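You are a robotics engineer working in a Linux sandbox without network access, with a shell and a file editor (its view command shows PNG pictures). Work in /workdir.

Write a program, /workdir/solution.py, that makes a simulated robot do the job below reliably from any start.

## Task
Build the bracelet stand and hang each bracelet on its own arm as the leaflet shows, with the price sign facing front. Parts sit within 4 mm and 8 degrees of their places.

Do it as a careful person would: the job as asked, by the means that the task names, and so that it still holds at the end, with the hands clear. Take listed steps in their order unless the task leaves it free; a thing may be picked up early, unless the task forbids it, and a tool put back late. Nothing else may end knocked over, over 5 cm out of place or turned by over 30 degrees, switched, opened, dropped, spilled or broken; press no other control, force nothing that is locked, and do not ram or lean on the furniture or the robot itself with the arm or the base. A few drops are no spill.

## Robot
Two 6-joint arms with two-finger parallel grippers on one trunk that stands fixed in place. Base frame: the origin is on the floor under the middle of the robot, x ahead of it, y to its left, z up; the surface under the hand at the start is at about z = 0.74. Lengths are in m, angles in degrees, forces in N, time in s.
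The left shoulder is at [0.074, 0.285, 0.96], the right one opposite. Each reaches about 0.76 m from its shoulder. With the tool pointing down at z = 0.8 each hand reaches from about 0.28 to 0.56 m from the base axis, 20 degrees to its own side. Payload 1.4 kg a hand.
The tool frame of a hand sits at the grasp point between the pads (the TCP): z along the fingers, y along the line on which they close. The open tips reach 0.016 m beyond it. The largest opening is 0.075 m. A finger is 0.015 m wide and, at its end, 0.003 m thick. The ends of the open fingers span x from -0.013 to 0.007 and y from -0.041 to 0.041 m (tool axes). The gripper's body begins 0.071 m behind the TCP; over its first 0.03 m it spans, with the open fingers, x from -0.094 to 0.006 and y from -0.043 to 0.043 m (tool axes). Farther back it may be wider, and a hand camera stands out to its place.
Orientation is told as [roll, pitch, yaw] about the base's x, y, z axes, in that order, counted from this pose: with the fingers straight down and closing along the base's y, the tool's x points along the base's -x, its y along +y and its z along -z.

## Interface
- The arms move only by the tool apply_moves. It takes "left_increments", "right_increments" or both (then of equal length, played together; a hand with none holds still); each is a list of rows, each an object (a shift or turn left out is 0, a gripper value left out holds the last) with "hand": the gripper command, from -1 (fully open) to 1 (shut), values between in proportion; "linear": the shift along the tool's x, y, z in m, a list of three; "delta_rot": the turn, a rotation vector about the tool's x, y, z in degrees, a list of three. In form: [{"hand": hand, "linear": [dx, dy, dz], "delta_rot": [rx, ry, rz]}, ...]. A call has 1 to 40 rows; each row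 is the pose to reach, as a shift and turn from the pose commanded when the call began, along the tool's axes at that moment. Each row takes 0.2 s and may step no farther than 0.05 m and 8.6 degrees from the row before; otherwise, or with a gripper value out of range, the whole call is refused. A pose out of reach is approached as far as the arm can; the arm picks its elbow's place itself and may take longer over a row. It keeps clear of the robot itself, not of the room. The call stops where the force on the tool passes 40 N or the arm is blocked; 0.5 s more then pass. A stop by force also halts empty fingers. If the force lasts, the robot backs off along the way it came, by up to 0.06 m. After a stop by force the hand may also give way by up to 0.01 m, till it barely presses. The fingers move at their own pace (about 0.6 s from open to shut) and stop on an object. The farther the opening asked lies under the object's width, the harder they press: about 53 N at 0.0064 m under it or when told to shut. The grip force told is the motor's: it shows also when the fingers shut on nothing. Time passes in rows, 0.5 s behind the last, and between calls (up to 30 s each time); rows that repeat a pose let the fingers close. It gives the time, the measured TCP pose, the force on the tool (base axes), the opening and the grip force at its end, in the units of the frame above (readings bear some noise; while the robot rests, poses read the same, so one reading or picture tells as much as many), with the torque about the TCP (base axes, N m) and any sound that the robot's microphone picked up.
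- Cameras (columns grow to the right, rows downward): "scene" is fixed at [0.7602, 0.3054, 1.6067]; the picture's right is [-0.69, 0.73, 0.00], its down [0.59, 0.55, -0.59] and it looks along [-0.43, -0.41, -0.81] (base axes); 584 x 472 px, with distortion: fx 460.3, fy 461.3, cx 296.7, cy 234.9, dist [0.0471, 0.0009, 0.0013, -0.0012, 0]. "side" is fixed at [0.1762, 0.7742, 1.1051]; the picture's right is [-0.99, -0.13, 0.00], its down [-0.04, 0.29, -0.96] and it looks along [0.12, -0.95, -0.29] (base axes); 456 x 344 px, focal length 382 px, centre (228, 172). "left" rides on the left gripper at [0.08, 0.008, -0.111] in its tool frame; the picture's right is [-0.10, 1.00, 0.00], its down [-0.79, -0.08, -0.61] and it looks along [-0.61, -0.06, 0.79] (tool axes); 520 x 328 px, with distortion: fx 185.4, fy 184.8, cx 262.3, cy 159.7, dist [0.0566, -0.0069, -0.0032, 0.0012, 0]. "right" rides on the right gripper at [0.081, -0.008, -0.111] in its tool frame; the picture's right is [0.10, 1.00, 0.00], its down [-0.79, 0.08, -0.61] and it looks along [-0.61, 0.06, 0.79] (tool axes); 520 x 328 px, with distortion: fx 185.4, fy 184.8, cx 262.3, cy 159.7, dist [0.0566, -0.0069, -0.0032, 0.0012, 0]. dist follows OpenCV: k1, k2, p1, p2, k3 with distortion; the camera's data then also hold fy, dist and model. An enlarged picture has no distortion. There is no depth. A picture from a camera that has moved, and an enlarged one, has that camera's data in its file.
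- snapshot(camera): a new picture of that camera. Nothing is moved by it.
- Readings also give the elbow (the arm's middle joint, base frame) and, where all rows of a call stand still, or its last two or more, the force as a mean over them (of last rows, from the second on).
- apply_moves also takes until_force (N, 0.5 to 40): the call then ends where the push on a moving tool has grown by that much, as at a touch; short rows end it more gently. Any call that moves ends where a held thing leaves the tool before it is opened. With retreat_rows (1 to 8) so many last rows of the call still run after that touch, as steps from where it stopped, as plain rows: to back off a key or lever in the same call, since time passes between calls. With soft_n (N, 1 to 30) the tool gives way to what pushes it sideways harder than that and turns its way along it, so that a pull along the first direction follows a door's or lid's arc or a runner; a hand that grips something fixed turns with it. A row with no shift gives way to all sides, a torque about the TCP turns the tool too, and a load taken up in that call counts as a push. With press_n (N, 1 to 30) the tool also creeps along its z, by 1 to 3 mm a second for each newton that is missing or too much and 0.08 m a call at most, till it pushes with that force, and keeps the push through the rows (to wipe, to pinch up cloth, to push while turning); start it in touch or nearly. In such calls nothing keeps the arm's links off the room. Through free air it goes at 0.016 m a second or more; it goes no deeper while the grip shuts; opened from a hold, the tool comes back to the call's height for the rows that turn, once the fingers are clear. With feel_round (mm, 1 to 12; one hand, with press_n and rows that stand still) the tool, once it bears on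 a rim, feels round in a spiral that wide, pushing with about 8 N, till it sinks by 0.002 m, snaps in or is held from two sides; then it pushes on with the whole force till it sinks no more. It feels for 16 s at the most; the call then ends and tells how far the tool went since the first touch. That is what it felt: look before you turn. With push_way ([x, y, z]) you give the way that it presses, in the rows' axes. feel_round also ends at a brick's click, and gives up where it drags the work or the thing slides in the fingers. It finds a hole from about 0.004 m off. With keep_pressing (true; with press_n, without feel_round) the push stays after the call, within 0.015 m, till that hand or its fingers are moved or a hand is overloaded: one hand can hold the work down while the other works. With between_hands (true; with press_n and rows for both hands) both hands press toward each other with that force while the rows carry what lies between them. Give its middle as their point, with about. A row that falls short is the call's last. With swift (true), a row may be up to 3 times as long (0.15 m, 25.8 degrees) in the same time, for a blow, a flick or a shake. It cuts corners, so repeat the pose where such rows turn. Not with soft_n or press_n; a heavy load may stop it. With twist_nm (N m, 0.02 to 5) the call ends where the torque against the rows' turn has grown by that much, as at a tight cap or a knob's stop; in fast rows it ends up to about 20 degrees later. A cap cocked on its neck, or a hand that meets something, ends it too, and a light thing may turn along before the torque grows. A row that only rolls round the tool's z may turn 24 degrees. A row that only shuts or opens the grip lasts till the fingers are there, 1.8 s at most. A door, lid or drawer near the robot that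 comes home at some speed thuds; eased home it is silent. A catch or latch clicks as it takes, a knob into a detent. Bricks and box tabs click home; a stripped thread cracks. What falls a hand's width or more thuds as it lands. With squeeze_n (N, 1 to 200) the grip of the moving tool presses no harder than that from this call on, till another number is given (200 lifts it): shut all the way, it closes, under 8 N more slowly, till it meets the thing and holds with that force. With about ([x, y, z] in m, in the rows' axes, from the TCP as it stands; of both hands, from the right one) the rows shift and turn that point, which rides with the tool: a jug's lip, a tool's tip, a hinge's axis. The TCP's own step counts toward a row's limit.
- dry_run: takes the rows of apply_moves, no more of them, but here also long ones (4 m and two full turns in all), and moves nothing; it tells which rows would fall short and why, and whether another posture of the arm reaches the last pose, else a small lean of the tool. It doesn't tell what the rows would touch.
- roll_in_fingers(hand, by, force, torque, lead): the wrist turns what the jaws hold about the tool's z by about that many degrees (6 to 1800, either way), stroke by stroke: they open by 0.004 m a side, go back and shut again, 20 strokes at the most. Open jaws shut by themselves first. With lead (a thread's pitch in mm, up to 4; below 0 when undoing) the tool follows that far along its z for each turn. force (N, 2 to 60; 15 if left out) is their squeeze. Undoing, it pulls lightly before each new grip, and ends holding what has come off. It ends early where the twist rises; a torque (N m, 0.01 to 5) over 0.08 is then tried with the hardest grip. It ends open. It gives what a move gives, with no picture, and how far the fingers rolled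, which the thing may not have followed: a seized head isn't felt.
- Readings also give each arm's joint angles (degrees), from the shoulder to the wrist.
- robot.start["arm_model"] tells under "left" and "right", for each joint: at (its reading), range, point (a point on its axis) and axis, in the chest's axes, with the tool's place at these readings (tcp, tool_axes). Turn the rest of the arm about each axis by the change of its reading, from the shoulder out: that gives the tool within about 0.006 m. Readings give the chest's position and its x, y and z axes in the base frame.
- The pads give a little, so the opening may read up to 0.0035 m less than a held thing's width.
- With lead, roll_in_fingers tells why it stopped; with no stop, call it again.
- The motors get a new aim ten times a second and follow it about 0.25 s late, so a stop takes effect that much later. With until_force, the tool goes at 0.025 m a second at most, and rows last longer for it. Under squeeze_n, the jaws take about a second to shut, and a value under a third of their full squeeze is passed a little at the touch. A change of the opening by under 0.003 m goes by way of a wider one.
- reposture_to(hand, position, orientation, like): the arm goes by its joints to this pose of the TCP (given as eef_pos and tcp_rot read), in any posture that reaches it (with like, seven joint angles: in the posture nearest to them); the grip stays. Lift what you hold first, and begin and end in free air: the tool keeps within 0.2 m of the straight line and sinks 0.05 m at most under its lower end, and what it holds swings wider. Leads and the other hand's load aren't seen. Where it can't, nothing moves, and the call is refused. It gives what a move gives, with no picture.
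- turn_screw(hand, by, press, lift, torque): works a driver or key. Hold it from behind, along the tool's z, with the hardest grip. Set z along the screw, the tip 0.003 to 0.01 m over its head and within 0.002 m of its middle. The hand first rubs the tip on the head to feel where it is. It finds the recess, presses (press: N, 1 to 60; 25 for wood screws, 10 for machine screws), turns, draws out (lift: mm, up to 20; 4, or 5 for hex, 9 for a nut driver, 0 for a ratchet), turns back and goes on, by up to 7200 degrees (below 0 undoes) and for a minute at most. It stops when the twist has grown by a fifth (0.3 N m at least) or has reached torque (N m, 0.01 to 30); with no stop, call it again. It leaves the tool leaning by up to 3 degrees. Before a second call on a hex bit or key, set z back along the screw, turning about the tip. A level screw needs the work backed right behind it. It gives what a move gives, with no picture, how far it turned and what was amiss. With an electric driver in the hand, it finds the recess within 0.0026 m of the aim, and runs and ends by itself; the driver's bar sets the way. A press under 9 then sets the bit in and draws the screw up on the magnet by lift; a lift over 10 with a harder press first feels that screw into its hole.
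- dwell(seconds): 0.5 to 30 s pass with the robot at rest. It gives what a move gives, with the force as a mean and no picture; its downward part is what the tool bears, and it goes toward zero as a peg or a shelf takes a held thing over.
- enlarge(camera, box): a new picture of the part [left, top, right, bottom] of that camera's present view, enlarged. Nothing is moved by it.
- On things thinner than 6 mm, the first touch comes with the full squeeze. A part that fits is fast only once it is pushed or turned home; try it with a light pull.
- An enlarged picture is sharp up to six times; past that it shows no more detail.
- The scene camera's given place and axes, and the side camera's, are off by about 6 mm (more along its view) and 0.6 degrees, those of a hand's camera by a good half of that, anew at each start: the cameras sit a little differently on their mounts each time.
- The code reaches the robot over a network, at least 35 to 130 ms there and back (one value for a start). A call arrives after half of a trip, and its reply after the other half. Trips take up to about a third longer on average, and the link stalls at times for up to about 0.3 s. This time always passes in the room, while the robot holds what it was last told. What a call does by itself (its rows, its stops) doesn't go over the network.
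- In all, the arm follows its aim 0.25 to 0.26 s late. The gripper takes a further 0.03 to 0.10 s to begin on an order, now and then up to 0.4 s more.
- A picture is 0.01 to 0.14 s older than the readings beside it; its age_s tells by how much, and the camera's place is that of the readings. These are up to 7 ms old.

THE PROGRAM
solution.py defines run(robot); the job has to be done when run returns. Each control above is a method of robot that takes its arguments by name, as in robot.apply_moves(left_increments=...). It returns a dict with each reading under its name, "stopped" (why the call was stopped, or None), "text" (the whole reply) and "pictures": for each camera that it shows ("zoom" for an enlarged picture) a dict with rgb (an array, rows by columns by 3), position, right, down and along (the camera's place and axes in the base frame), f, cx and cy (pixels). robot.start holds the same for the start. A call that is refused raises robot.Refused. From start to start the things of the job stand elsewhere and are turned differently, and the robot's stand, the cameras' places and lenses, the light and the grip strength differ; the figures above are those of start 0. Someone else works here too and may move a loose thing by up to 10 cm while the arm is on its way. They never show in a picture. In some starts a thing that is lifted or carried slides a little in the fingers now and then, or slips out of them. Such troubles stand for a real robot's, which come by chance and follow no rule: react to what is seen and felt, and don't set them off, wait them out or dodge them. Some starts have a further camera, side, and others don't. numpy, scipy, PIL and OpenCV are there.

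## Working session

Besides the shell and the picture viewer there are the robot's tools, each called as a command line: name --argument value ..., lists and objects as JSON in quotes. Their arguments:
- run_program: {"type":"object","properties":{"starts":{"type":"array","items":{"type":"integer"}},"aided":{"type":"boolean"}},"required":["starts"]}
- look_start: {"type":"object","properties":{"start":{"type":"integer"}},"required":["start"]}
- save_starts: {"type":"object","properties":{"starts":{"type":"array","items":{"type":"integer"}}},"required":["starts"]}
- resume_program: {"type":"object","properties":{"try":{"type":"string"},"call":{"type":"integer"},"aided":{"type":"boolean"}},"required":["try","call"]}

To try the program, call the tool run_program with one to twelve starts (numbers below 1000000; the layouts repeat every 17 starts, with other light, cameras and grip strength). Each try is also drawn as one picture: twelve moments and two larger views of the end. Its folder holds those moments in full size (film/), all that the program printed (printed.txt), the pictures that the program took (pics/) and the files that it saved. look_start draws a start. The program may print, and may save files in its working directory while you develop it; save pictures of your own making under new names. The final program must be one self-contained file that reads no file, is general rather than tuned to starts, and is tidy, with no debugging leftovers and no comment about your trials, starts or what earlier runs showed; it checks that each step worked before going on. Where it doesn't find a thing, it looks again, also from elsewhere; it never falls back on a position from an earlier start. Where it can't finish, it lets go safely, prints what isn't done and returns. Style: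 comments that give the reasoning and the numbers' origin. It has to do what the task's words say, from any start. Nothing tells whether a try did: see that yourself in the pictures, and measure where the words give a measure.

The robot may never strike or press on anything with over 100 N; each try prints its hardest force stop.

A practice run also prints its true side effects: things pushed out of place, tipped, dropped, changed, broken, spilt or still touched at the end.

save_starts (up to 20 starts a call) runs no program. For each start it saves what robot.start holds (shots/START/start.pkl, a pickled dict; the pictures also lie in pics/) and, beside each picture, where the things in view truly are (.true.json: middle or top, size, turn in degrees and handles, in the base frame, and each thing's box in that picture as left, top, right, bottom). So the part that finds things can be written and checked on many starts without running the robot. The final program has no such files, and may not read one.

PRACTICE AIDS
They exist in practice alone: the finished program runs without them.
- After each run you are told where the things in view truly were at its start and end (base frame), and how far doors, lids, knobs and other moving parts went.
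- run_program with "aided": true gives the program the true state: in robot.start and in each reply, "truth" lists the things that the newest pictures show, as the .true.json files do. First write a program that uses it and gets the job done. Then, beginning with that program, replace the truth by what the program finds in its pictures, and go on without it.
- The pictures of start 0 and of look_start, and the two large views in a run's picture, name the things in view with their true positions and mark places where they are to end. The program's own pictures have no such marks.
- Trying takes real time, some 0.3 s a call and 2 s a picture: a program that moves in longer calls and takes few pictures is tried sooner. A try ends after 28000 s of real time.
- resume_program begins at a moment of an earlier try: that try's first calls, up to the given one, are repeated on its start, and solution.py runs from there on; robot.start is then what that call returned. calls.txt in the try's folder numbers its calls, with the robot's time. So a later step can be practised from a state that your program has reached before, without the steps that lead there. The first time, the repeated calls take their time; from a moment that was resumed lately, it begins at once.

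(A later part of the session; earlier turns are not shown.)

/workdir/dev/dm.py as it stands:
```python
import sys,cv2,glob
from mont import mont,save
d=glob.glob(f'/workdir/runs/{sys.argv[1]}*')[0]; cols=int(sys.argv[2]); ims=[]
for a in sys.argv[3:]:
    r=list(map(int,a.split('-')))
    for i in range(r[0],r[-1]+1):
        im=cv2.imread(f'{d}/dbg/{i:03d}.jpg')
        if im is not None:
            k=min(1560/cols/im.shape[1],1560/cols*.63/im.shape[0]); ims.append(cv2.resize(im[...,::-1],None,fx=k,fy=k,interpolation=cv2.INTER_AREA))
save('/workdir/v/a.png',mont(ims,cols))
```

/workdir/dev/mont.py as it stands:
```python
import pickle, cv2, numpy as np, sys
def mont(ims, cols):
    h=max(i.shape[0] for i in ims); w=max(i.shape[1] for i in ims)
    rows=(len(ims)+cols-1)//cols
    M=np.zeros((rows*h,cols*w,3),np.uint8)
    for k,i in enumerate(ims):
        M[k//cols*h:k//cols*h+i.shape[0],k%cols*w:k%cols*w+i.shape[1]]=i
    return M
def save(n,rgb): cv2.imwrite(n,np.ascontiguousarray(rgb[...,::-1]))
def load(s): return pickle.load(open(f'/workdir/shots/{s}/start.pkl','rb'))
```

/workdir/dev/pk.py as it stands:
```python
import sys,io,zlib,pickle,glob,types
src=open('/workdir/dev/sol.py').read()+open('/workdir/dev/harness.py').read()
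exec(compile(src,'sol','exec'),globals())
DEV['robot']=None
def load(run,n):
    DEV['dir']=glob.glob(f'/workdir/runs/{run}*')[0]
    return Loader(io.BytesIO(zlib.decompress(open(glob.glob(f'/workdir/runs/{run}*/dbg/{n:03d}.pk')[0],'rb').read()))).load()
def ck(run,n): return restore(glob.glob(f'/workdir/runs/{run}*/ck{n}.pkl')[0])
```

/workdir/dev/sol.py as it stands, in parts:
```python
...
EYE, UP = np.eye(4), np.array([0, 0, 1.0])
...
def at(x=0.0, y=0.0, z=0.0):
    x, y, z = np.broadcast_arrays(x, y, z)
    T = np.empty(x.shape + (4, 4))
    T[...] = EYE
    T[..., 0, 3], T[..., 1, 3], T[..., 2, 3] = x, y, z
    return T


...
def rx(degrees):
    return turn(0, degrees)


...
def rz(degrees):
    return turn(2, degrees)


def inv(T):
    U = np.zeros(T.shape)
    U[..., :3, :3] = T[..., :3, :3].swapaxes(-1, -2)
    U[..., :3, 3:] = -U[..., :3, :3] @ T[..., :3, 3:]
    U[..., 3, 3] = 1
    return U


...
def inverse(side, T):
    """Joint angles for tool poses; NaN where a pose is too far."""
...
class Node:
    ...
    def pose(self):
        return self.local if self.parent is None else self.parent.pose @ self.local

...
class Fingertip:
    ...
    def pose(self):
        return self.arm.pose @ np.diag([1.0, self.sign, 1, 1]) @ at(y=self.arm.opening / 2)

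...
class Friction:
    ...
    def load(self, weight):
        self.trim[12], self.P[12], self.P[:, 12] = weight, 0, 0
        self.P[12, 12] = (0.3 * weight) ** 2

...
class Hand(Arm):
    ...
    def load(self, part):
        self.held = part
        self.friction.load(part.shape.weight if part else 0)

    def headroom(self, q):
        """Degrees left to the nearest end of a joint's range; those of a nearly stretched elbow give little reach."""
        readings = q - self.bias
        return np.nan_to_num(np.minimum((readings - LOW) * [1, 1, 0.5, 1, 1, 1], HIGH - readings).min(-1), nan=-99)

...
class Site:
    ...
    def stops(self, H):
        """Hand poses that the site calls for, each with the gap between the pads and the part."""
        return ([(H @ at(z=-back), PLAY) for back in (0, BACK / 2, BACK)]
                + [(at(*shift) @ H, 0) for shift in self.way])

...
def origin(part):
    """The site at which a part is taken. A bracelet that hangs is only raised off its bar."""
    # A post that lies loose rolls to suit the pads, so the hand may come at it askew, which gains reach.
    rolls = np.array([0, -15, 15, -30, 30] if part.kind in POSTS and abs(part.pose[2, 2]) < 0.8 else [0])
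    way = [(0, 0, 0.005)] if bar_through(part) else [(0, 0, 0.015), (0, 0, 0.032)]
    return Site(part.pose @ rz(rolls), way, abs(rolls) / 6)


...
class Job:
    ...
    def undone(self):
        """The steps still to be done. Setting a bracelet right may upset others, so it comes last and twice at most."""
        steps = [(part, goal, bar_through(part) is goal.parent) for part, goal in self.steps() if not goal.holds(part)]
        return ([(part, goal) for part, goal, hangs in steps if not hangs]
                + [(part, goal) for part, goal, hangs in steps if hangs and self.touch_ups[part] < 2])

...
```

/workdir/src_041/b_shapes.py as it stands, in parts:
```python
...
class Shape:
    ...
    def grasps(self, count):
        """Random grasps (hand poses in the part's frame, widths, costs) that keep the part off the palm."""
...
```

```bash
cd /workdir; grep -n -i "sign" src/b_shapes.py | head -30; grep -n "def grasps" -A40 src/b_shapes.py | head -80; ls runs/041_start150/pics | head -5; cat runs/041_start150/truth.json | python -c "
import json,sys
T=json.load(sys.stdin); T=T['things'] if isinstance(T,dict) else T
for t in T: print({k:t[k] for k in t if k!='box'})" | cut -c1-200
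```

```text
205:        corners = apply(inv(on_arm) @ at(np.sign(x) * 0.014), [(0, y, z) for y in (-0.0165, 0.0165)
234:def sign_shape():
268:CONE_HOLE, SIGN_SLOT, SIGN_DEPTH = (0.055, -0.109), (-0.045, -0.109), 0.01
270:RACK_SEATS = {"cone": [at(0.065, -0.068, 0.012)], "sign": [at(-0.04, -0.068, 0.024 - SIGN_DEPTH)],
288:    bar=bar_shape(), cone=cone_shape(), sign=sign_shape(),
291:               + [circle(0.0054, BASE_TOP, *CONE_HOLE), rectangle(0.0712, 0.0042, BASE_TOP, *SIGN_SLOT)]),
153:    def grasps(self, count):
154-        """Random grasps (hand poses in the part's frame, widths, costs) that keep the part off the palm."""
155-        families = self.draw(count)
156-        poses = np.vstack([f[0] for f in families])
157-        widths, costs = (np.concatenate([f[k] * np.ones(len(f[0])) for f in families]) for k in (1, 2))
158-        palm = np.array(ARM_BALLS[6])
159-        free = (self.distance(apply(poses, palm[:, :3])) - palm[:, 3]).min(1) > 0.006
160-        return poses[free], widths[free], costs[free]
161-
162-
163-TIP = 0.016
164-
165-
166-def pinch(T, depth=0.009):
167-    """Grasps that close along the y of T on its origin, the tips reaching depth past it along -z."""
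168-    return T @ DOWN @ at(0.001, 0, depth - TIP)
169-
170-
171-def around(step):
172-    return np.arange(-180.0, 180, step)
173-
174-
175-# All sizes below were measured by fitting the shapes to enlarged pictures.
176-TENON, BASE_TOP, BAR_HALF = 0.018, 0.026, 0.0165
177-SIDES_OF_BAR = rx([0, 90, 180, 270])
178-
179-
180-def post_shape(length):
181-    def tenon(end, inward):
182-        return Solid(rectangle(0.011, 0.011, end) + rectangle(0.014, 0.014, end + inward * 0.0015)
183-                     + rectangle(0.014, 0.014, end + inward * TENON), "wood")
184-
185-    def draw(n):
186-        spot = at(z=uniform(0.029, length - 0.029, n))
187-        return [(pinch(spot @ rz(choice(around(90), n)) @ ry(uniform(-180, 180, n)), 0.011), 0.024, 0.0)]
188-
189-    return Shape([box(0.0236, 0.0236, TENON, length - TENON, "wood"), tenon(0, 1), tenon(length, -1)],
190-                 rests=[EYE, at(-length / 2, 0, 0.012) @ ry(90)],
191-                 turns=chain([EYE, at(z=length) @ rx(180)], rz(around(90))), draw=draw, weight=5.6 * (length - 0.023),
192-                 balls=[(0, 0, z, 0.015) for z in np.linspace(0.012, length - 0.012, int(length / 0.015))])
193-
000_left.json
000_left.png
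000_right.json
000_right.png
000_scene.json
{'name': 'stand base', 'centre': [0.428, 0.013, 0.753], 'size': [0.2, 0.26, 0.026], 'yaw': -91.0, 'tilt': 0, 'foot_top_z': [0.74, 0.766]}
{'name': 'short post', 'centre': [0.383, 0.014, 0.793], 'size': [0.024, 0.024, 0.09], 'yaw': 179.0, 'tilt': 0, 'foot_top_z': [0.748, 0.837]}
{'name': 'linen bracelet bar', 'centre': [0.383, 0.014, 0.836], 'size': [0.172, 0.033, 0.033], 'yaw': -91.0, 'tilt': 0, 'foot_top_z': [0.819, 0.852]}
{'name': 'medium post', 'centre': [0.458, 0.012, 0.82], 'size': [0.024, 0.024, 0.144], 'yaw': -91.0, 'tilt': 0, 'foot_top_z': [0.748, 0.892]}
{'name': 'linen bracelet bar', 'centre': [0.533, 0.01, 0.946], 'size': [0.172, 0.033, 0.033], 'yaw': 89.0, 'tilt': 0, 'foot_top_z': [0.929, 0.962]}
{'name': 'tall post', 'centre': [0.533, 0.01, 0.848], 'size': [0.024, 0.024, 0.199], 'yaw': -1.0, 'tilt': 0, 'foot_top_z': [0.748, 0.947]}
{'name': 'linen bracelet bar', 'centre': [0.458, 0.012, 0.891], 'size': [0.172, 0.033, 0.033], 'yaw': 88.0, 'tilt': 0, 'foot_top_z': [0.874, 0.907]}
{'name': 'red stone bracelet', 'centre': [0.379, -0.33, 0.786], 'size': [0.011, 0.08, 0.08], 'yaw': -106.0, 'tilt': 2, 'foot_top_z': [0.746, 0.827]}
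{'name': 'orange stone bracelet', 'centre': [0.356, 0.222, 0.786], 'size': [0.011, 0.08, 0.08], 'yaw': -111.0, 'tilt': 2, 'foot_top_z': [0.746, 0.827]}
{'name': 'green stone bracelet', 'centre': [0.375, 0.273, 0.786], 'size': [0.011, 0.08, 0.08], 'yaw': -111.0, 'tilt': 2, 'foot_top_z': [0.746, 0.827]}
{'name': 'black stone bracelet', 'centre': [0.41, -0.225, 0.786], 'size': [0.011, 0.08, 0.08], 'yaw': -106.0, 'tilt': 2, 'foot_top_z': [0.746, 0.827]}
{'name': 'blue stone bracelet', 'centre': [0.394, -0.278, 0.786], 'size': [0.011, 0.08, 0.08], 'yaw': -106.0, 'tilt': 2, 'foot_top_z': [0.746, 0.827]}
{'name': 'pink stone bracelet', 'centre': [0.335, 0.168, 0.786], 'size': [0.011, 0.08, 0.08], 'yaw': -111.0, 'tilt': 2, 'foot_top_z': [0.746, 0.827]}
{'name': 'bracelet price sign', 'centre': [0.63, -0.175, 0.779], 'size': [0.07, 0.003, 0.05], 'yaw': -91.0, 'tilt': 0, 'foot_top_z': [0.754, 0.804]}
{'name': 'ring cone', 'centre': [0.319, -0.04, 0.79], 'size': [0.028, 0.028, 0.072], 'yaw': -102.0, 'tilt': 0, 'foot_top_z': [0.754, 0.826]}
{'name': 'bracelet holder', 'centre': [0.394, -0.279, 0.754], 'size': [0.156, 0.072, 0.029], 'yaw': -106.0, 'tilt': 0, 'foot_top_z': [0.74, 0.769]}
```

```bash
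cd /workdir; grep -l "sign" runs/0[23]*/log.txt 2>/dev/null | while read f; do s=$(echo $f | sed 's/.*start\([0-9]*\).*/\1/'); if [ $((s % 17)) = 14 ]; then echo $f; grep -A6 "^pick.*sign" $f | cut -c1-200 | head -12; grep "seek sign" $f | head -2; fi; done
```

```text
runs/033_start48/log.txt
pick c290 t682 cpu29 right cost 8.7 at [42.6  7.7  9.9] sign
  p94 c293 right f191 sign True 0.98/0.92/42 moved 5.3/0.5 +1/1
  p95 c295 right f308 sign True 1.00/1.00/61 moved 4.0/0.4 +1/1
  >> 296 dry_run ['every row is in reach']
  slide c297 miss [-2.1  0.4 -1.6] 0.9 deg Fz -0 w 17.0 
  p96 c298 right f259 sign True 0.62/0.42/73 moved 4.7/0.6 +1/1
Trying again: right arm: pose out of reach
--
pick c334 t790 cpu36 right cost 4.9 at [19.2  5.1 43.5] sign
  p97 c336 right f191 sign True 0.97/0.91/33 moved 3.3/1.6 +1/1
  p98 c338 right f360 sign True 1.00/1.00/66 moved 1.7/2.2 +1/1
  slide c339 miss [-1.   0.4 -1.3] 0.3 deg Fz -1 w 17.0 
   seek sign 0.93 [ 640.3 -172.9  753.8] False
   seek sign 0.89 [ 642.2 -168.7  753.2] True
runs/036_start82/log.txt
   seek sign 0.92 [ 640.6 -172.4  754. ] False
runs/037_start65/log.txt
pick c367 t854 cpu41 right cost 8.9 at [23.1  5.9 22.6] sign
  p99 c372 right f191 sign True 0.96/0.87/48 moved 6.4/0.6 +1/1
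  p100 c374 right f325 sign True 0.95/0.85/56 moved 4.5/2.1 +1/1
  TRUTH 375 bracelet price sign [-3.  0.  0.  0.]
  slide c375 miss [-0.9  1.  -1.7] 0.2 deg Fz -0 w 17.1 
  p101 c376 right f280 sign True 0.97/0.67/67 moved 4.9/6.7 +1/1
  slide c377 miss [ 1.  -0.4  1.5] 0.2 deg Fz 0 w 17.1 
   seek sign 0.91 [ 638.2 -172.1  753.8] False
```

```bash
cd /workdir; sed -n 230,266p src/b_shapes.py; sed -n 264,336p src/b_shapes.py; cat > dev/t64.py <<'E'
from pk import *
job,*m=ck(sys.argv[1],int(sys.argv[2])); part,goal=job.undone()[0]; W=job.world
print(part.kind,part.pose*[1,1,1,1e3],sep='\n')
G,w,c=part.shape.grasps(30000)
h=W.arms[1]; print(h.name,h.bias)
for name,A in [('0',EYE)]+[('rx%d'%a,at(z=0.03)@rx(a)@at(z=-0.03)) for a in (-10,-5,5,10)]+[('rz%d'%a,rz(a)) for a in (-10,-5,5,10)]:
    H=part.pose@A@G
    q=inverse(h.side,H); r=h.headroom(q); i=np.argsort(-r)[:1]
    s=origin(part); least=np.min([h.headroom(inverse(h.side,T)) for T,_ in s.stops(H)],0); j=np.argsort(-least)[:1]
    print(name,'reachable',np.isfinite(q[:,1]).sum(),r[i],q[i],'all stops',least[j],q[j], inv(G[j[0]])[:3,3]*1e3)
E
cd dev; export OMP_NUM_THREADS=1 OPENBLAS_NUM_THREADS=1; python build.py 2>/dev/null || (cd ..; python dev/build.py); python t64.py 041_start150 265
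```

```text
                 balls=[(0, 0, z, r) for z, r in ((0.005, 0.006), (0.019, 0.015), (0.036, 0.012), (0.05, 0.009),
                                                   (0.064, 0.008))])


def sign_shape():
    def draw(n):
        # Held by its faces only, since a card buckles when squeezed edge to edge. Its play in the rack
        # and the soft wrist let it be taken somewhat askew, which gains reach.
        x, askew = uniform(-0.027, 0.027, n), uniform(-12, 12, n) * choice([0, 0, 1], n)
        spot = at(x, 0, uniform(0.025, 0.041, n)) @ rx(askew)
        return [(pinch(spot @ rz(choice([0, 180], n)) @ ry(uniform(-180, 180, n))), 0.003,
                 25 * abs(x) + abs(askew) / 3)]

    return Shape([box(0.07, 0.003, 0, 0.05, "linen")], draw=draw,
                 rests=[EYE, at(0, -0.025, 0.0015) @ rx(-90), at(0, 0.025, 0.0015) @ rx(90)],
                 balls=[(x, 0, z, 0.007) for x in np.linspace(-0.03, 0.03, 6) for z in np.linspace(0.005, 0.045, 4)])


def bracelet_shape(colour):
    beads = Beads(colour)
    steps = around(360 / Beads.COUNT)

    def draw(n):
        # Two neighbouring beads are pinched. The more nearly that is along the ring's axis, the more of the
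        # hole is left to the bar; a ring that lies flat is pinched across, and only just past the beads' middle.
        between = ry(choice(steps, n) + 180 / Beads.COUNT) @ at(z=Beads.CIRCLE)
        lean, roll = uniform(-55, 55, n), uniform(-1, 1, n) * choice([0, 40, 60, 110], n)
        poses = pinch(between @ rx(roll) @ rz(choice([0, 180], n)) @ ry(lean), np.where(abs(roll) < 60, 0.007, 0.004))
        fingers = [apply(poses @ at(y=s * Beads.BEAD), FINGER_BALLS[:, :3] * [1, s, 1]).reshape(-1, 3) for s in (1, -1)]
        ok = np.min([beads.distance(f).reshape(n, -1) - FINGER_BALLS[:, 3] for f in fingers], (0, 2)) > -0.0025
        return [(poses[ok], 0.011, ((lean / 50) ** 2 + (roll / 50) ** 2)[ok])]

    return Shape([beads], rests=[at(z=0.046), at(z=Beads.BEAD) @ rx(90)], turns=chain(rz([0, 180]), ry(steps)),
                 balls=np.c_[beads.centres, np.full(Beads.COUNT, 0.006)], draw=draw, weight=0.35)


# The stand's frame has its front toward -y, so +x is the right in the leaflet's pictures.


# The stand's frame has its front toward -y, so +x is the right in the leaflet's pictures.
POSTS = {"short post": (0.0895, -0.046), "medium post": (0.1445, 0.029), "tall post": (0.1995, 0.104)}
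CONE_HOLE, SIGN_SLOT, SIGN_DEPTH = (0.055, -0.109), (-0.045, -0.109), 0.01
# The rack's holes, as the poses of what stands in them.
RACK_SEATS = {"cone": [at(0.065, -0.068, 0.012)], "sign": [at(-0.04, -0.068, 0.024 - SIGN_DEPTH)],
              **{post: at([-0.07, 0, 0.07], 0, 0.024 - TENON) for post in POSTS}}
# Where the leaflet hangs each bracelet, in the order of its steps 5 and 6: post and place along the bar.
BRACELETS = {"pink": ("tall post", 0.052), "blue": ("tall post", -0.052),
             "black": ("medium post", 0.052), "green": ("medium post", -0.052),
             "orange": ("short post", 0.052), "red": ("short post", -0.052)}

FINGERTIP = Solid([(x, y, 0.0155) for x in (0.0059, -0.0051) for y in (0, 0.003)]
                  + [(0.0049, 0, -0.0165), (-0.0321, 0, -0.0165), (0.0049, 0.0095, -0.0165)])
FINGERTIP.crease[:] = False

# Where the base meets the table its edges are lost in shadow, so they are not matched.
SLAB = box(0.2, 0.26, 0, BASE_TOP, "wood")
SLAB.keep_edges(SLAB.edges[:, :2, 2].max(1) > 0)

SHAPES = {name: post_shape(length) for name, (length, _) in POSTS.items()}
SHAPES.update({colour: bracelet_shape(colour) for colour in BRACELETS})
SHAPES.update(
    bar=bar_shape(), cone=cone_shape(), sign=sign_shape(),
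    base=Shape([SLAB],
               [rectangle(0.0146, 0.0146, BASE_TOP, 0, y) for _, y in POSTS.values()]
               + [circle(0.0054, BASE_TOP, *CONE_HOLE), rectangle(0.0712, 0.0042, BASE_TOP, *SIGN_SLOT)]),
    rack=Shape([box(0.22, 0.117, 0, 0.024, "dark", y=-0.033)],
               [rectangle(0.015, 0.015, 0.024), circle(0.0055, 0.024, 0.065, -0.068)]),
    # The part of a holder that one bracelet stands in.
    slot=Shape([box(0.072, 0.05, 0, 0.006, "tray")]
               + [box(0.072, 0.0037, 0.006, 0.029, "tray", y=y) for y in (-0.0085, 0.0085)]),
    halo=Shape([Beads(None, 0.005)]),
    carton=Shape([box(0.1, 0.175, 0, 0.09, "tray")]),
    # The leaflet is an A3 sheet that leans back from its lower edge.
    leaflet=Shape([Solid(apply(ry(-60), rectangle(0.297, 0.42, 0, 0.152) + rectangle(0.297, 0.42, -0.002, 0.152)),
                         "linen")]),
    fingertip=Shape([FINGERTIP]),
    # A finger and the palm, in the tool's frame, with the finger's pad at y = 0.
    finger=Shape([FINGERTIP,
                  Solid([(x, y, z) for z, back, thick in ((-0.016, -0.034, 0.012), (-0.055, -0.1, 0.03))
                         for x in (0.007, back) for y in (0, thick)]),
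                  box(0.051, 0.075, -0.072, -0.057, x=-0.02, y=-0.003)]),
    palm=Shape([box(0.1, 0.086, -0.087, -0.068, x=-0.044), box(0.06, 0.06, -0.2, -0.087, x=-0.044)]),
    # The robot's own crossbar and mast.
    trunk=Shape([box(0.234, 0.9, 0.805, 0.868, x=0.042), box(0.07, 0.07, 0.868, 1.8, x=-0.047)]
                + [box(0.08, 0.08, 0.868, 0.93, x=0.06, y=y) for y in (-0.3, 0.3)]))


def clearance(points, radii, obstacles, floor=TABLE, far=0.03):
    """Least gap, up to far, between each set of balls and the floor or any (shape, pose) obstacle."""
    room = np.minimum(points[..., 2] - floor - radii, far)
    low, high = points.min((0, 1)), points.max((0, 1))
    for shape, T in obstacles:
        middle = T[:3, :3] @ shape.middle + T[:3, 3]
        if norm(middle - np.clip(middle, low, high)) > shape.radius + 0.05 + far:
            continue
        offset = points - middle
        near = np.einsum("ijk,ijk->ij", offset, offset) < (shape.radius + far + radii) ** 2
        if near.any():
            gaps = shape.distance(apply(inv(T), points[near])) - np.broadcast_to(radii, near.shape)[near]
            room[near] = np.minimum(room[near], gaps)
    return room.min(1)


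def arm_room(points, obstacles, floor=TABLE):
    """Least gap that the balls of an arm keep from the obstacles, and its hand from its own upper arm."""
    elbow = points[:, 4:5]
    down = (points[:, :1] - elbow) / norm(points[:, :1] - elbow, axis=2, keepdims=True)
    offset = points[:, HAND] - elbow
    offset -= np.clip((offset * down).sum(2, keepdims=True), 0, UPPER_ARM) * down
    return np.minimum(clearance(points, RADII, obstacles, floor), (norm(offset, axis=2) - RADII[HAND]).min(1) - RADII[0])
sign
[[   0.     1.     0.   641.5]
 [  -1.     0.     0.  -169.7]
 [   0.    -0.     1.   753.1]
 [   0.     0.     0.  1000. ]]
right [ 0.6 -0.3 -0.2 -2.3 -0.3  2.4]
0 reachable 7 [-1.4] [[  4.4  82.2  24.   56.9 -51.8 -83.6]] all stops [-99.] [[  -3.2    nan    nan    nan  -74.6 -103. ]] [34.3  0.  23.7]
rx-10 reachable 0 [-99.] [[  -3.2    nan    nan    nan  -74.1 -101.7]] all stops [-99.] [[  -3.2    nan    nan    nan  -74.1 -101.7]] [34.3  0.  23.7]
rx-5 reachable 0 [-99.] [[  -3.2    nan    nan    nan  -74.4 -102.4]] all stops [-99.] [[  -3.2    nan    nan    nan  -74.4 -102.4]] [34.3  0.  23.7]
rx5 reachable 257 [10.4] [[  5.   66.6  47.6  45.6 -36.  -84.5]] all stops [8.4] [[  5.   66.6  47.6  45.6 -36.  -84.5]] [13.4  8.2 45.2]
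rx10 reachable 698 [17.1] [[  5.2  60.7  61.   33.3 -35.5 -84.6]] all stops [15.8] [[  5.2  60.7  61.   33.3 -35.5 -84.6]] [13.4  8.2 45.2]
rz-10 reachable 1973 [15.1] [[ -1.3  68.5  57.   28.9 -58.6 -74. ]] all stops [14.7] [[ -1.3  68.5  57.   28.9 -58.6 -74. ]] [12.9  5.2 34.1]
rz-5 reachable 250 [8.3] [[  4.7  72.9  43.4  40.5 -49.9 -75.6]] all stops [7.2] [[  4.7  72.9  43.4  40.5 -49.9 -75.6]] [33.3  5.3  2.8]
rz5 reachable 0 [-99.] [[  -3.1    nan    nan    nan  -72.9 -119.3]] all stops [-99.] [[  -3.1    nan    nan    nan  -72.9 -119.3]] [34.3  0.  23.7]
rz10 reachable 0 [-99.] [[  -2.8    nan    nan    nan  -70.2 -131.8]] all stops [-99.] [[  -2.8    nan    nan    nan  -70.2 -131.8]] [34.3  0.  23.7]
```

View /workdir/runs/041_start150/pics/000_scene.png

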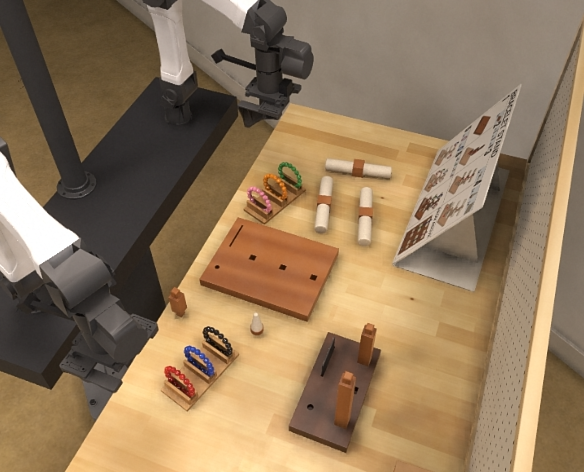

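```bash
cd /workdir; cat dev/lg.sh; grep -n "^pick.*sign\|^take_over.*sign\|^plug.*sign" runs/04[01]_*/log.txt | cut -d: -f1,3 | cut -c6-130; bash dev/lg.sh 041_start147 405 500 170
```

```text
#!/bin/bash
# lg.sh RUN from to  : condensed log between two call numbers
grep -v '^  slide\|wiggled\|nudge\|^  >>.*dry_run.*every\|pushed\|offset\|doubt\|RECOVER\|along' /workdir/runs/$1*/log.txt | awk -v a=$2 -v b=$3 '{ if (match($0,/(^| )c[0-9]+ /)) {s=substr($0,RSTART,RLENGTH); gsub(/[ c]/,"",s); c=s+0} else if ($1=="checkpoint") c=$2+0; if (c>=a && c<=b && $1!="checkpoint") print }' | cut -c1-${4:-125}
041_start143/log.txt:pick c297 t682 cpu30 right cost 1.8 at [11.4 -0.  45.7] sign
041_start143/log.txt:plug c308 t708 cpu31 right cost 0.5 at [10.7 -0.3 43. ] sign
041_start144/log.txt:pick c302 t696 cpu32 right cost 1.6 at [13.4 -0.  43.9] sign
041_start144/log.txt:plug c314 t730 cpu33 right cost 0.7 at [11.6 -0.1 43.7] sign
041_start145/log.txt:pick c309 t688 cpu32 right cost 0.7 at [12.7 -0.  43.5] sign
041_start145/log.txt:plug c323 t720 cpu32 right cost 0.3 at [14.8 -0.3 41.9] sign
041_start146/log.txt:pick c316 t715 cpu33 right cost 0.7 at [15.3 -0.  44.2] sign
041_start146/log.txt:plug c326 t736 cpu34 right cost 0.3 at [17.  -0.5 46.5] sign
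041_start147/log.txt:pick c427 t995 cpu45 right cost 1.9 at [12.6 -0.  50.6] sign
041_start147/log.txt:plug c440 t1030 cpu46 right cost 0.7 at [11.1  0.2 53.2] sign
041_start147/log.txt:pick c523 t1224 cpu62 right cost 1.3 at [14.1  0.  48.6] sign
041_start147/log.txt:pick c558 t1318 cpu70 left cost 0.9 at [33.1  0.   1.6] sign
041_start147/log.txt:pick c599 t1435 cpu78 left cost 1.1 at [24.3  0.  -4.6] sign
041_start147/log.txt:pick c644 t1580 cpu89 left cost 1.0 at [38.2  0.   1.8] sign
041_start147/log.txt:pick c682 t1695 cpu96 left cost 1.0 at [37.2  0.   0.4] sign
041_start147/log.txt:pick c729 t1838 cpu104 left cost 1.1 at [27.3  0.  41.1] sign
041_start147/log.txt:pick c770 t1949 cpu110 left cost 1.2 at [25.5  0.  44.5] sign
041_start148/log.txt:pick c306 t690 cpu30 right cost 0.9 at [21.3 -0.  44.1] sign
041_start148/log.txt:plug c318 t722 cpu31 right cost 0.3 at [21.6 -0.6 42.9] sign
041_start149/log.txt:pick c479 t1082 cpu67 right cost 1.2 at [16.8  0.  41.8] sign
041_start149/log.txt:plug c490 t1110 cpu67 right cost 0.4 at [15.8  0.1 42.7] sign
041_start151/log.txt:pick c300 t692 cpu38 right cost 0.9 at [16.7 -0.  40.8] sign
041_start151/log.txt:plug c312 t723 cpu39 right cost 0.6 at [15.6 -0.4 39.1] sign
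041_start152/log.txt:pick c331 t772 cpu35 right cost 2.3 at [16.  -0.  46.2] sign
041_start152/log.txt:plug c342 t796 cpu36 right cost 0.7 at [15.9 -0.4 45.7] sign
041_start153/log.txt:pick c351 t824 cpu49 right cost 1.3 at [25.5 -0.  42.3] sign
041_start153/log.txt:plug c366 t860 cpu50 right cost 0.3 at [24.1 -0.2 41.8] sign
041_start154/log.txt:pick c336 t781 cpu31 right cost 3.0 at [12.  -0.  46.3] sign
041_start154/log.txt:plug c347 t809 cpu32 right cost 1.8 at [13.1 -0.3 45.1] sign
  p123 c406 right f616 cone True 0.90/0.84/67 moved 0.2/0.1; base True 0.98/0.95/216 moved 1.6/0.3 +2/2
  p124 c407 left f1037 cone True 0.90/0.84/213 moved 1.1/0.2; base True 0.93/0.87/184 moved 0.7/0.1 +2/2
   lowered [-0.   1.3 11.6]
  p125 c423 right f690 cone True 0.75/0.57/137 moved 0.4/0.4; base True 0.95/0.86/298 moved 1.0/0.3 +1/2
  p126 c424 left f1038 cone True 0.93/0.85/180 moved 0.8/0.2; base True 1.00/1.00/150 moved 0.7/0.1 +2/2
  p127 c427 right f333 cone True 0.73/0.65/33 moved 1.5/0.2 +2/3
DONE cone 48 [-0.  -0.  -0.3 -0.1 -0.1  0. ]
pick c427 t995 cpu45 right cost 1.9 at [12.6 -0.  50.6] sign
  p128 c432 right f191 sign True 1.00/1.00/42 moved 1.1/0.4 +1/1
  p129 c434 right f320 sign True 0.92/0.65/89 moved 1.8/0.3 +1/1
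  p130 c436 right f291 sign True 0.96/0.90/92 moved 0.2/0.1 +0/1
  p131 c440 right f265 sign True 0.93/0.80/92 moved 3.5/2.1 +1/1
plug c440 t1030 cpu46 right cost 0.7 at [11.1  0.2 53.2] sign
  p132 c443 right f269 sign True 0.99/0.96/89 moved 4.2/0.3 +4/4
  p133 c444 right f191 base True 1.00/1.00/150 moved 0.8/0.1; sign True 0.98/0.95/64 moved 0.2/0.1 +3/3
  p134 c446 right f467 sign True 1.00/1.00/151 moved 6.1/0.3; base True 0.99/0.70/170 moved 1.8/0.5 +3/3
go_and_see c446 t1046 cpu46 left sign base
  p135 c448 left f191  +3/5
  p136 c449 left f704 sign True 0.89/0.74/114 moved 16.5/1.6; base True 1.00/1.00/96 moved 4.0/0.5 +2/3
  p137 c450 right f473 sign True 0.99/0.74/155 moved 10.9/0.6; base True 0.99/0.64/166 moved 2.0/0.3 +3/3
go_and_see c450 t1054 cpu47 left sign base
  p138 c452 left f191  +4/5
  p139 c453 left f506 sign True 0.86/0.58/86 moved 1.0/0.1; base True 0.99/0.96/132 moved 0.3/0.2 +2/3
  p140 c456 right f504 sign True 0.99/0.59/162 moved 0.4/0.3; base True 0.78/0.54/216 moved 0.4/0.1 +2/3
  p141 c457 left f506 sign True 1.00/1.00/101 moved 15.8/1.5; base True 0.99/0.96/144 moved 3.2/0.5 +2/3
  p142 c458 right f507 sign True 1.00/1.00/175 moved 12.8/0.5; base True 0.77/0.47/217 moved 1.2/0.1 +2/3
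go_and_see c458 t1065 cpu48 left sign base
  p143 c460 left f191  +3/5
  p144 c461 left f599 sign True 0.93/0.41/137 moved 15.3/1.4; base True 0.99/0.98/158 moved 1.6/0.3 +2/3
  p145 c462 right f507 sign False 0.00/0.00/0 moved 2.9/0.2; base True 0.77/0.52/219 moved 2.1/0.2 +1/3
go_and_see c462 t1071 cpu49 left sign base
  p146 c464 left f191  +5/5
  p147 c465 left f553 sign True 0.93/0.45/157 moved 1.5/0.4; base True 0.94/0.91/308 moved 1.0/0.2 +3/3
   lowered [-0.4  0.5  6.6]
  p148 c478 right f402 sign True 0.96/0.67/104 moved 0.4/0.2; base True 1.00/1.00/116 moved 1.6/0.2 +2/3
  p149 c479 left f543 sign True 0.85/0.58/110 moved 1.3/0.6; base True 0.99/0.98/220 moved 0.8/0.2 +3/3
go_and_see c479 t1111 cpu50 left sign base
  p150 c481 left f191  +3/5
  p151 c482 left f635 sign True 0.87/0.77/75 moved 5.2/6.9; base True 0.97/0.67/89 moved 2.0/0.3 +2/3
go_and_see c482 t1118 cpu51 left sign base
  p152 c484 left f191  +5/5
  p153 c485 left f614 sign True 0.98/0.96/66 moved 5.4/0.3; base True 0.96/0.71/94 moved 0.4/0.2 +2/3
  p154 c486 right f403 sign True 0.92/0.41/78 moved 3.5/0.4; base False 0.00/0.00/0 moved 6.0/0.5 +2/3
go_and_see c488 t1129 cpu52 left sign
  p155 c490 left f191  +4/5
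  p156 c491 left f544 sign False 0.00/0.00/0 moved 0.8/0.3 +4/4
Trying again: the sign is not in its place
survey dump 523 paired 13 of 13
   seek orange 0.77 [458.4 198.1 786.2] True
   seek sign 0.84 [ 272.7 -554.7  740. ] False
```

```bash
cd /workdir; python dev/dm.py 041_start147 3 134 136-137 139-142 144 147; awk '/^plug c440/,/survey dump 523/' runs/041_start147/log.txt | grep -v "^  p1[34]" | cut -c1-150 | head -70
```

```text
plug c440 t1030 cpu46 right cost 0.7 at [11.1  0.2 53.2] sign
go_and_see c446 t1046 cpu46 left sign base
go_and_see c450 t1054 cpu47 left sign base
   doubt 0.59
   offset [-0.5 -1.7 14.8]
    nudge [  41. -208.  212. -167.   90.   54.] [  37. -233.  199. -133.  103.   76.]
    nudge [  8.   0. -14.   0.   0.   0.] [ 10.   7. -10.   4.   0.   0.]
go_and_see c458 t1065 cpu48 left sign base
go_and_see c462 t1071 cpu49 left sign base
   doubt 0.83
   offset [-2.2 -4.1 38.7]
    nudge [  29.  173.   45. -188.    0.   44.] [  42.  246.  -39. -142.    4.   52.]
    nudge [-11.  -0.  26.   0.   0.   0.] [-20.  -3.   3.  -0.  -0.  -0.]
    nudge [-9. -0. 26.  0.  0.  0.] [-11.   6.  -6.   1.  -0.  -1.]
    nudge [ 0. -0. 30.  0.  0.  0.] [ 5. -7. 14. -8.  0.  5.]
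    nudge [ 0. -0. 24.  0.  0.  0.] [  6.  10. -21.  23.  -2.  -7.]
    nudge [  0. -68.  80.  -0.   0.   0.] [  4. -62.  64. -23.   4.   9.]
    nudge [  0.   0. -21.   0.   0.   0.] [ -2.  10. -21.  12.  -0.  -2.]
   lowered [-0.4  0.5  6.6]
  slide c474 miss [-0.2 -0.1  0.7] 0.3 deg Fz -0 w 2.0 kg 0.11
   wiggled [-0.3  0.1  6.3]
  slide c475 miss [-0.3  1.3  7.5] 0.8 deg Fz 1 w 2.0 kg 0.11
   pushed 0 [1.1 0.5 5.5]
  slide c476 miss [-0.1 -0.   7.5] 0.8 deg Fz 2 w 2.0 kg 0.11
   pushed 4 [0.5 0.3 5.5]
  slide c477 miss [-0.4 -1.9  0.4] 0.3 deg Fz 2 w 2.0 kg 0.11
   pushed 8 [-1.7  0.4 -1.6]
go_and_see c479 t1111 cpu50 left sign base
  p150 c481 left f191  +3/5
  p151 c482 left f635 sign True 0.87/0.77/75 moved 5.2/6.9; base True 0.97/0.67/89 moved 2.0/0.3 +2/3
go_and_see c482 t1118 cpu51 left sign base
  p152 c484 left f191  +5/5
  p153 c485 left f614 sign True 0.98/0.96/66 moved 5.4/0.3; base True 0.96/0.71/94 moved 0.4/0.2 +2/3
  p154 c486 right f403 sign True 0.92/0.41/78 moved 3.5/0.4; base False 0.00/0.00/0 moved 6.0/0.5 +2/3
   doubt 0.86
   offset [-5.1 -2.6 -1.9]
  slide c488 miss [-2.3 -0.4 -1.7] 0.3 deg Fz -0 w 16.8 
go_and_see c488 t1129 cpu52 left sign
  p155 c490 left f191  +4/5
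  p156 c491 left f544 sign False 0.00/0.00/0 moved 0.8/0.3 +4/4
Trying again: the sign is not in its place
RECOVER 492 the sign is not in its place
checkpoint 492 t 1142.0
  >> 505 dry_run ['every row is in reach']
survey dump 523 paired 13 of 13
```

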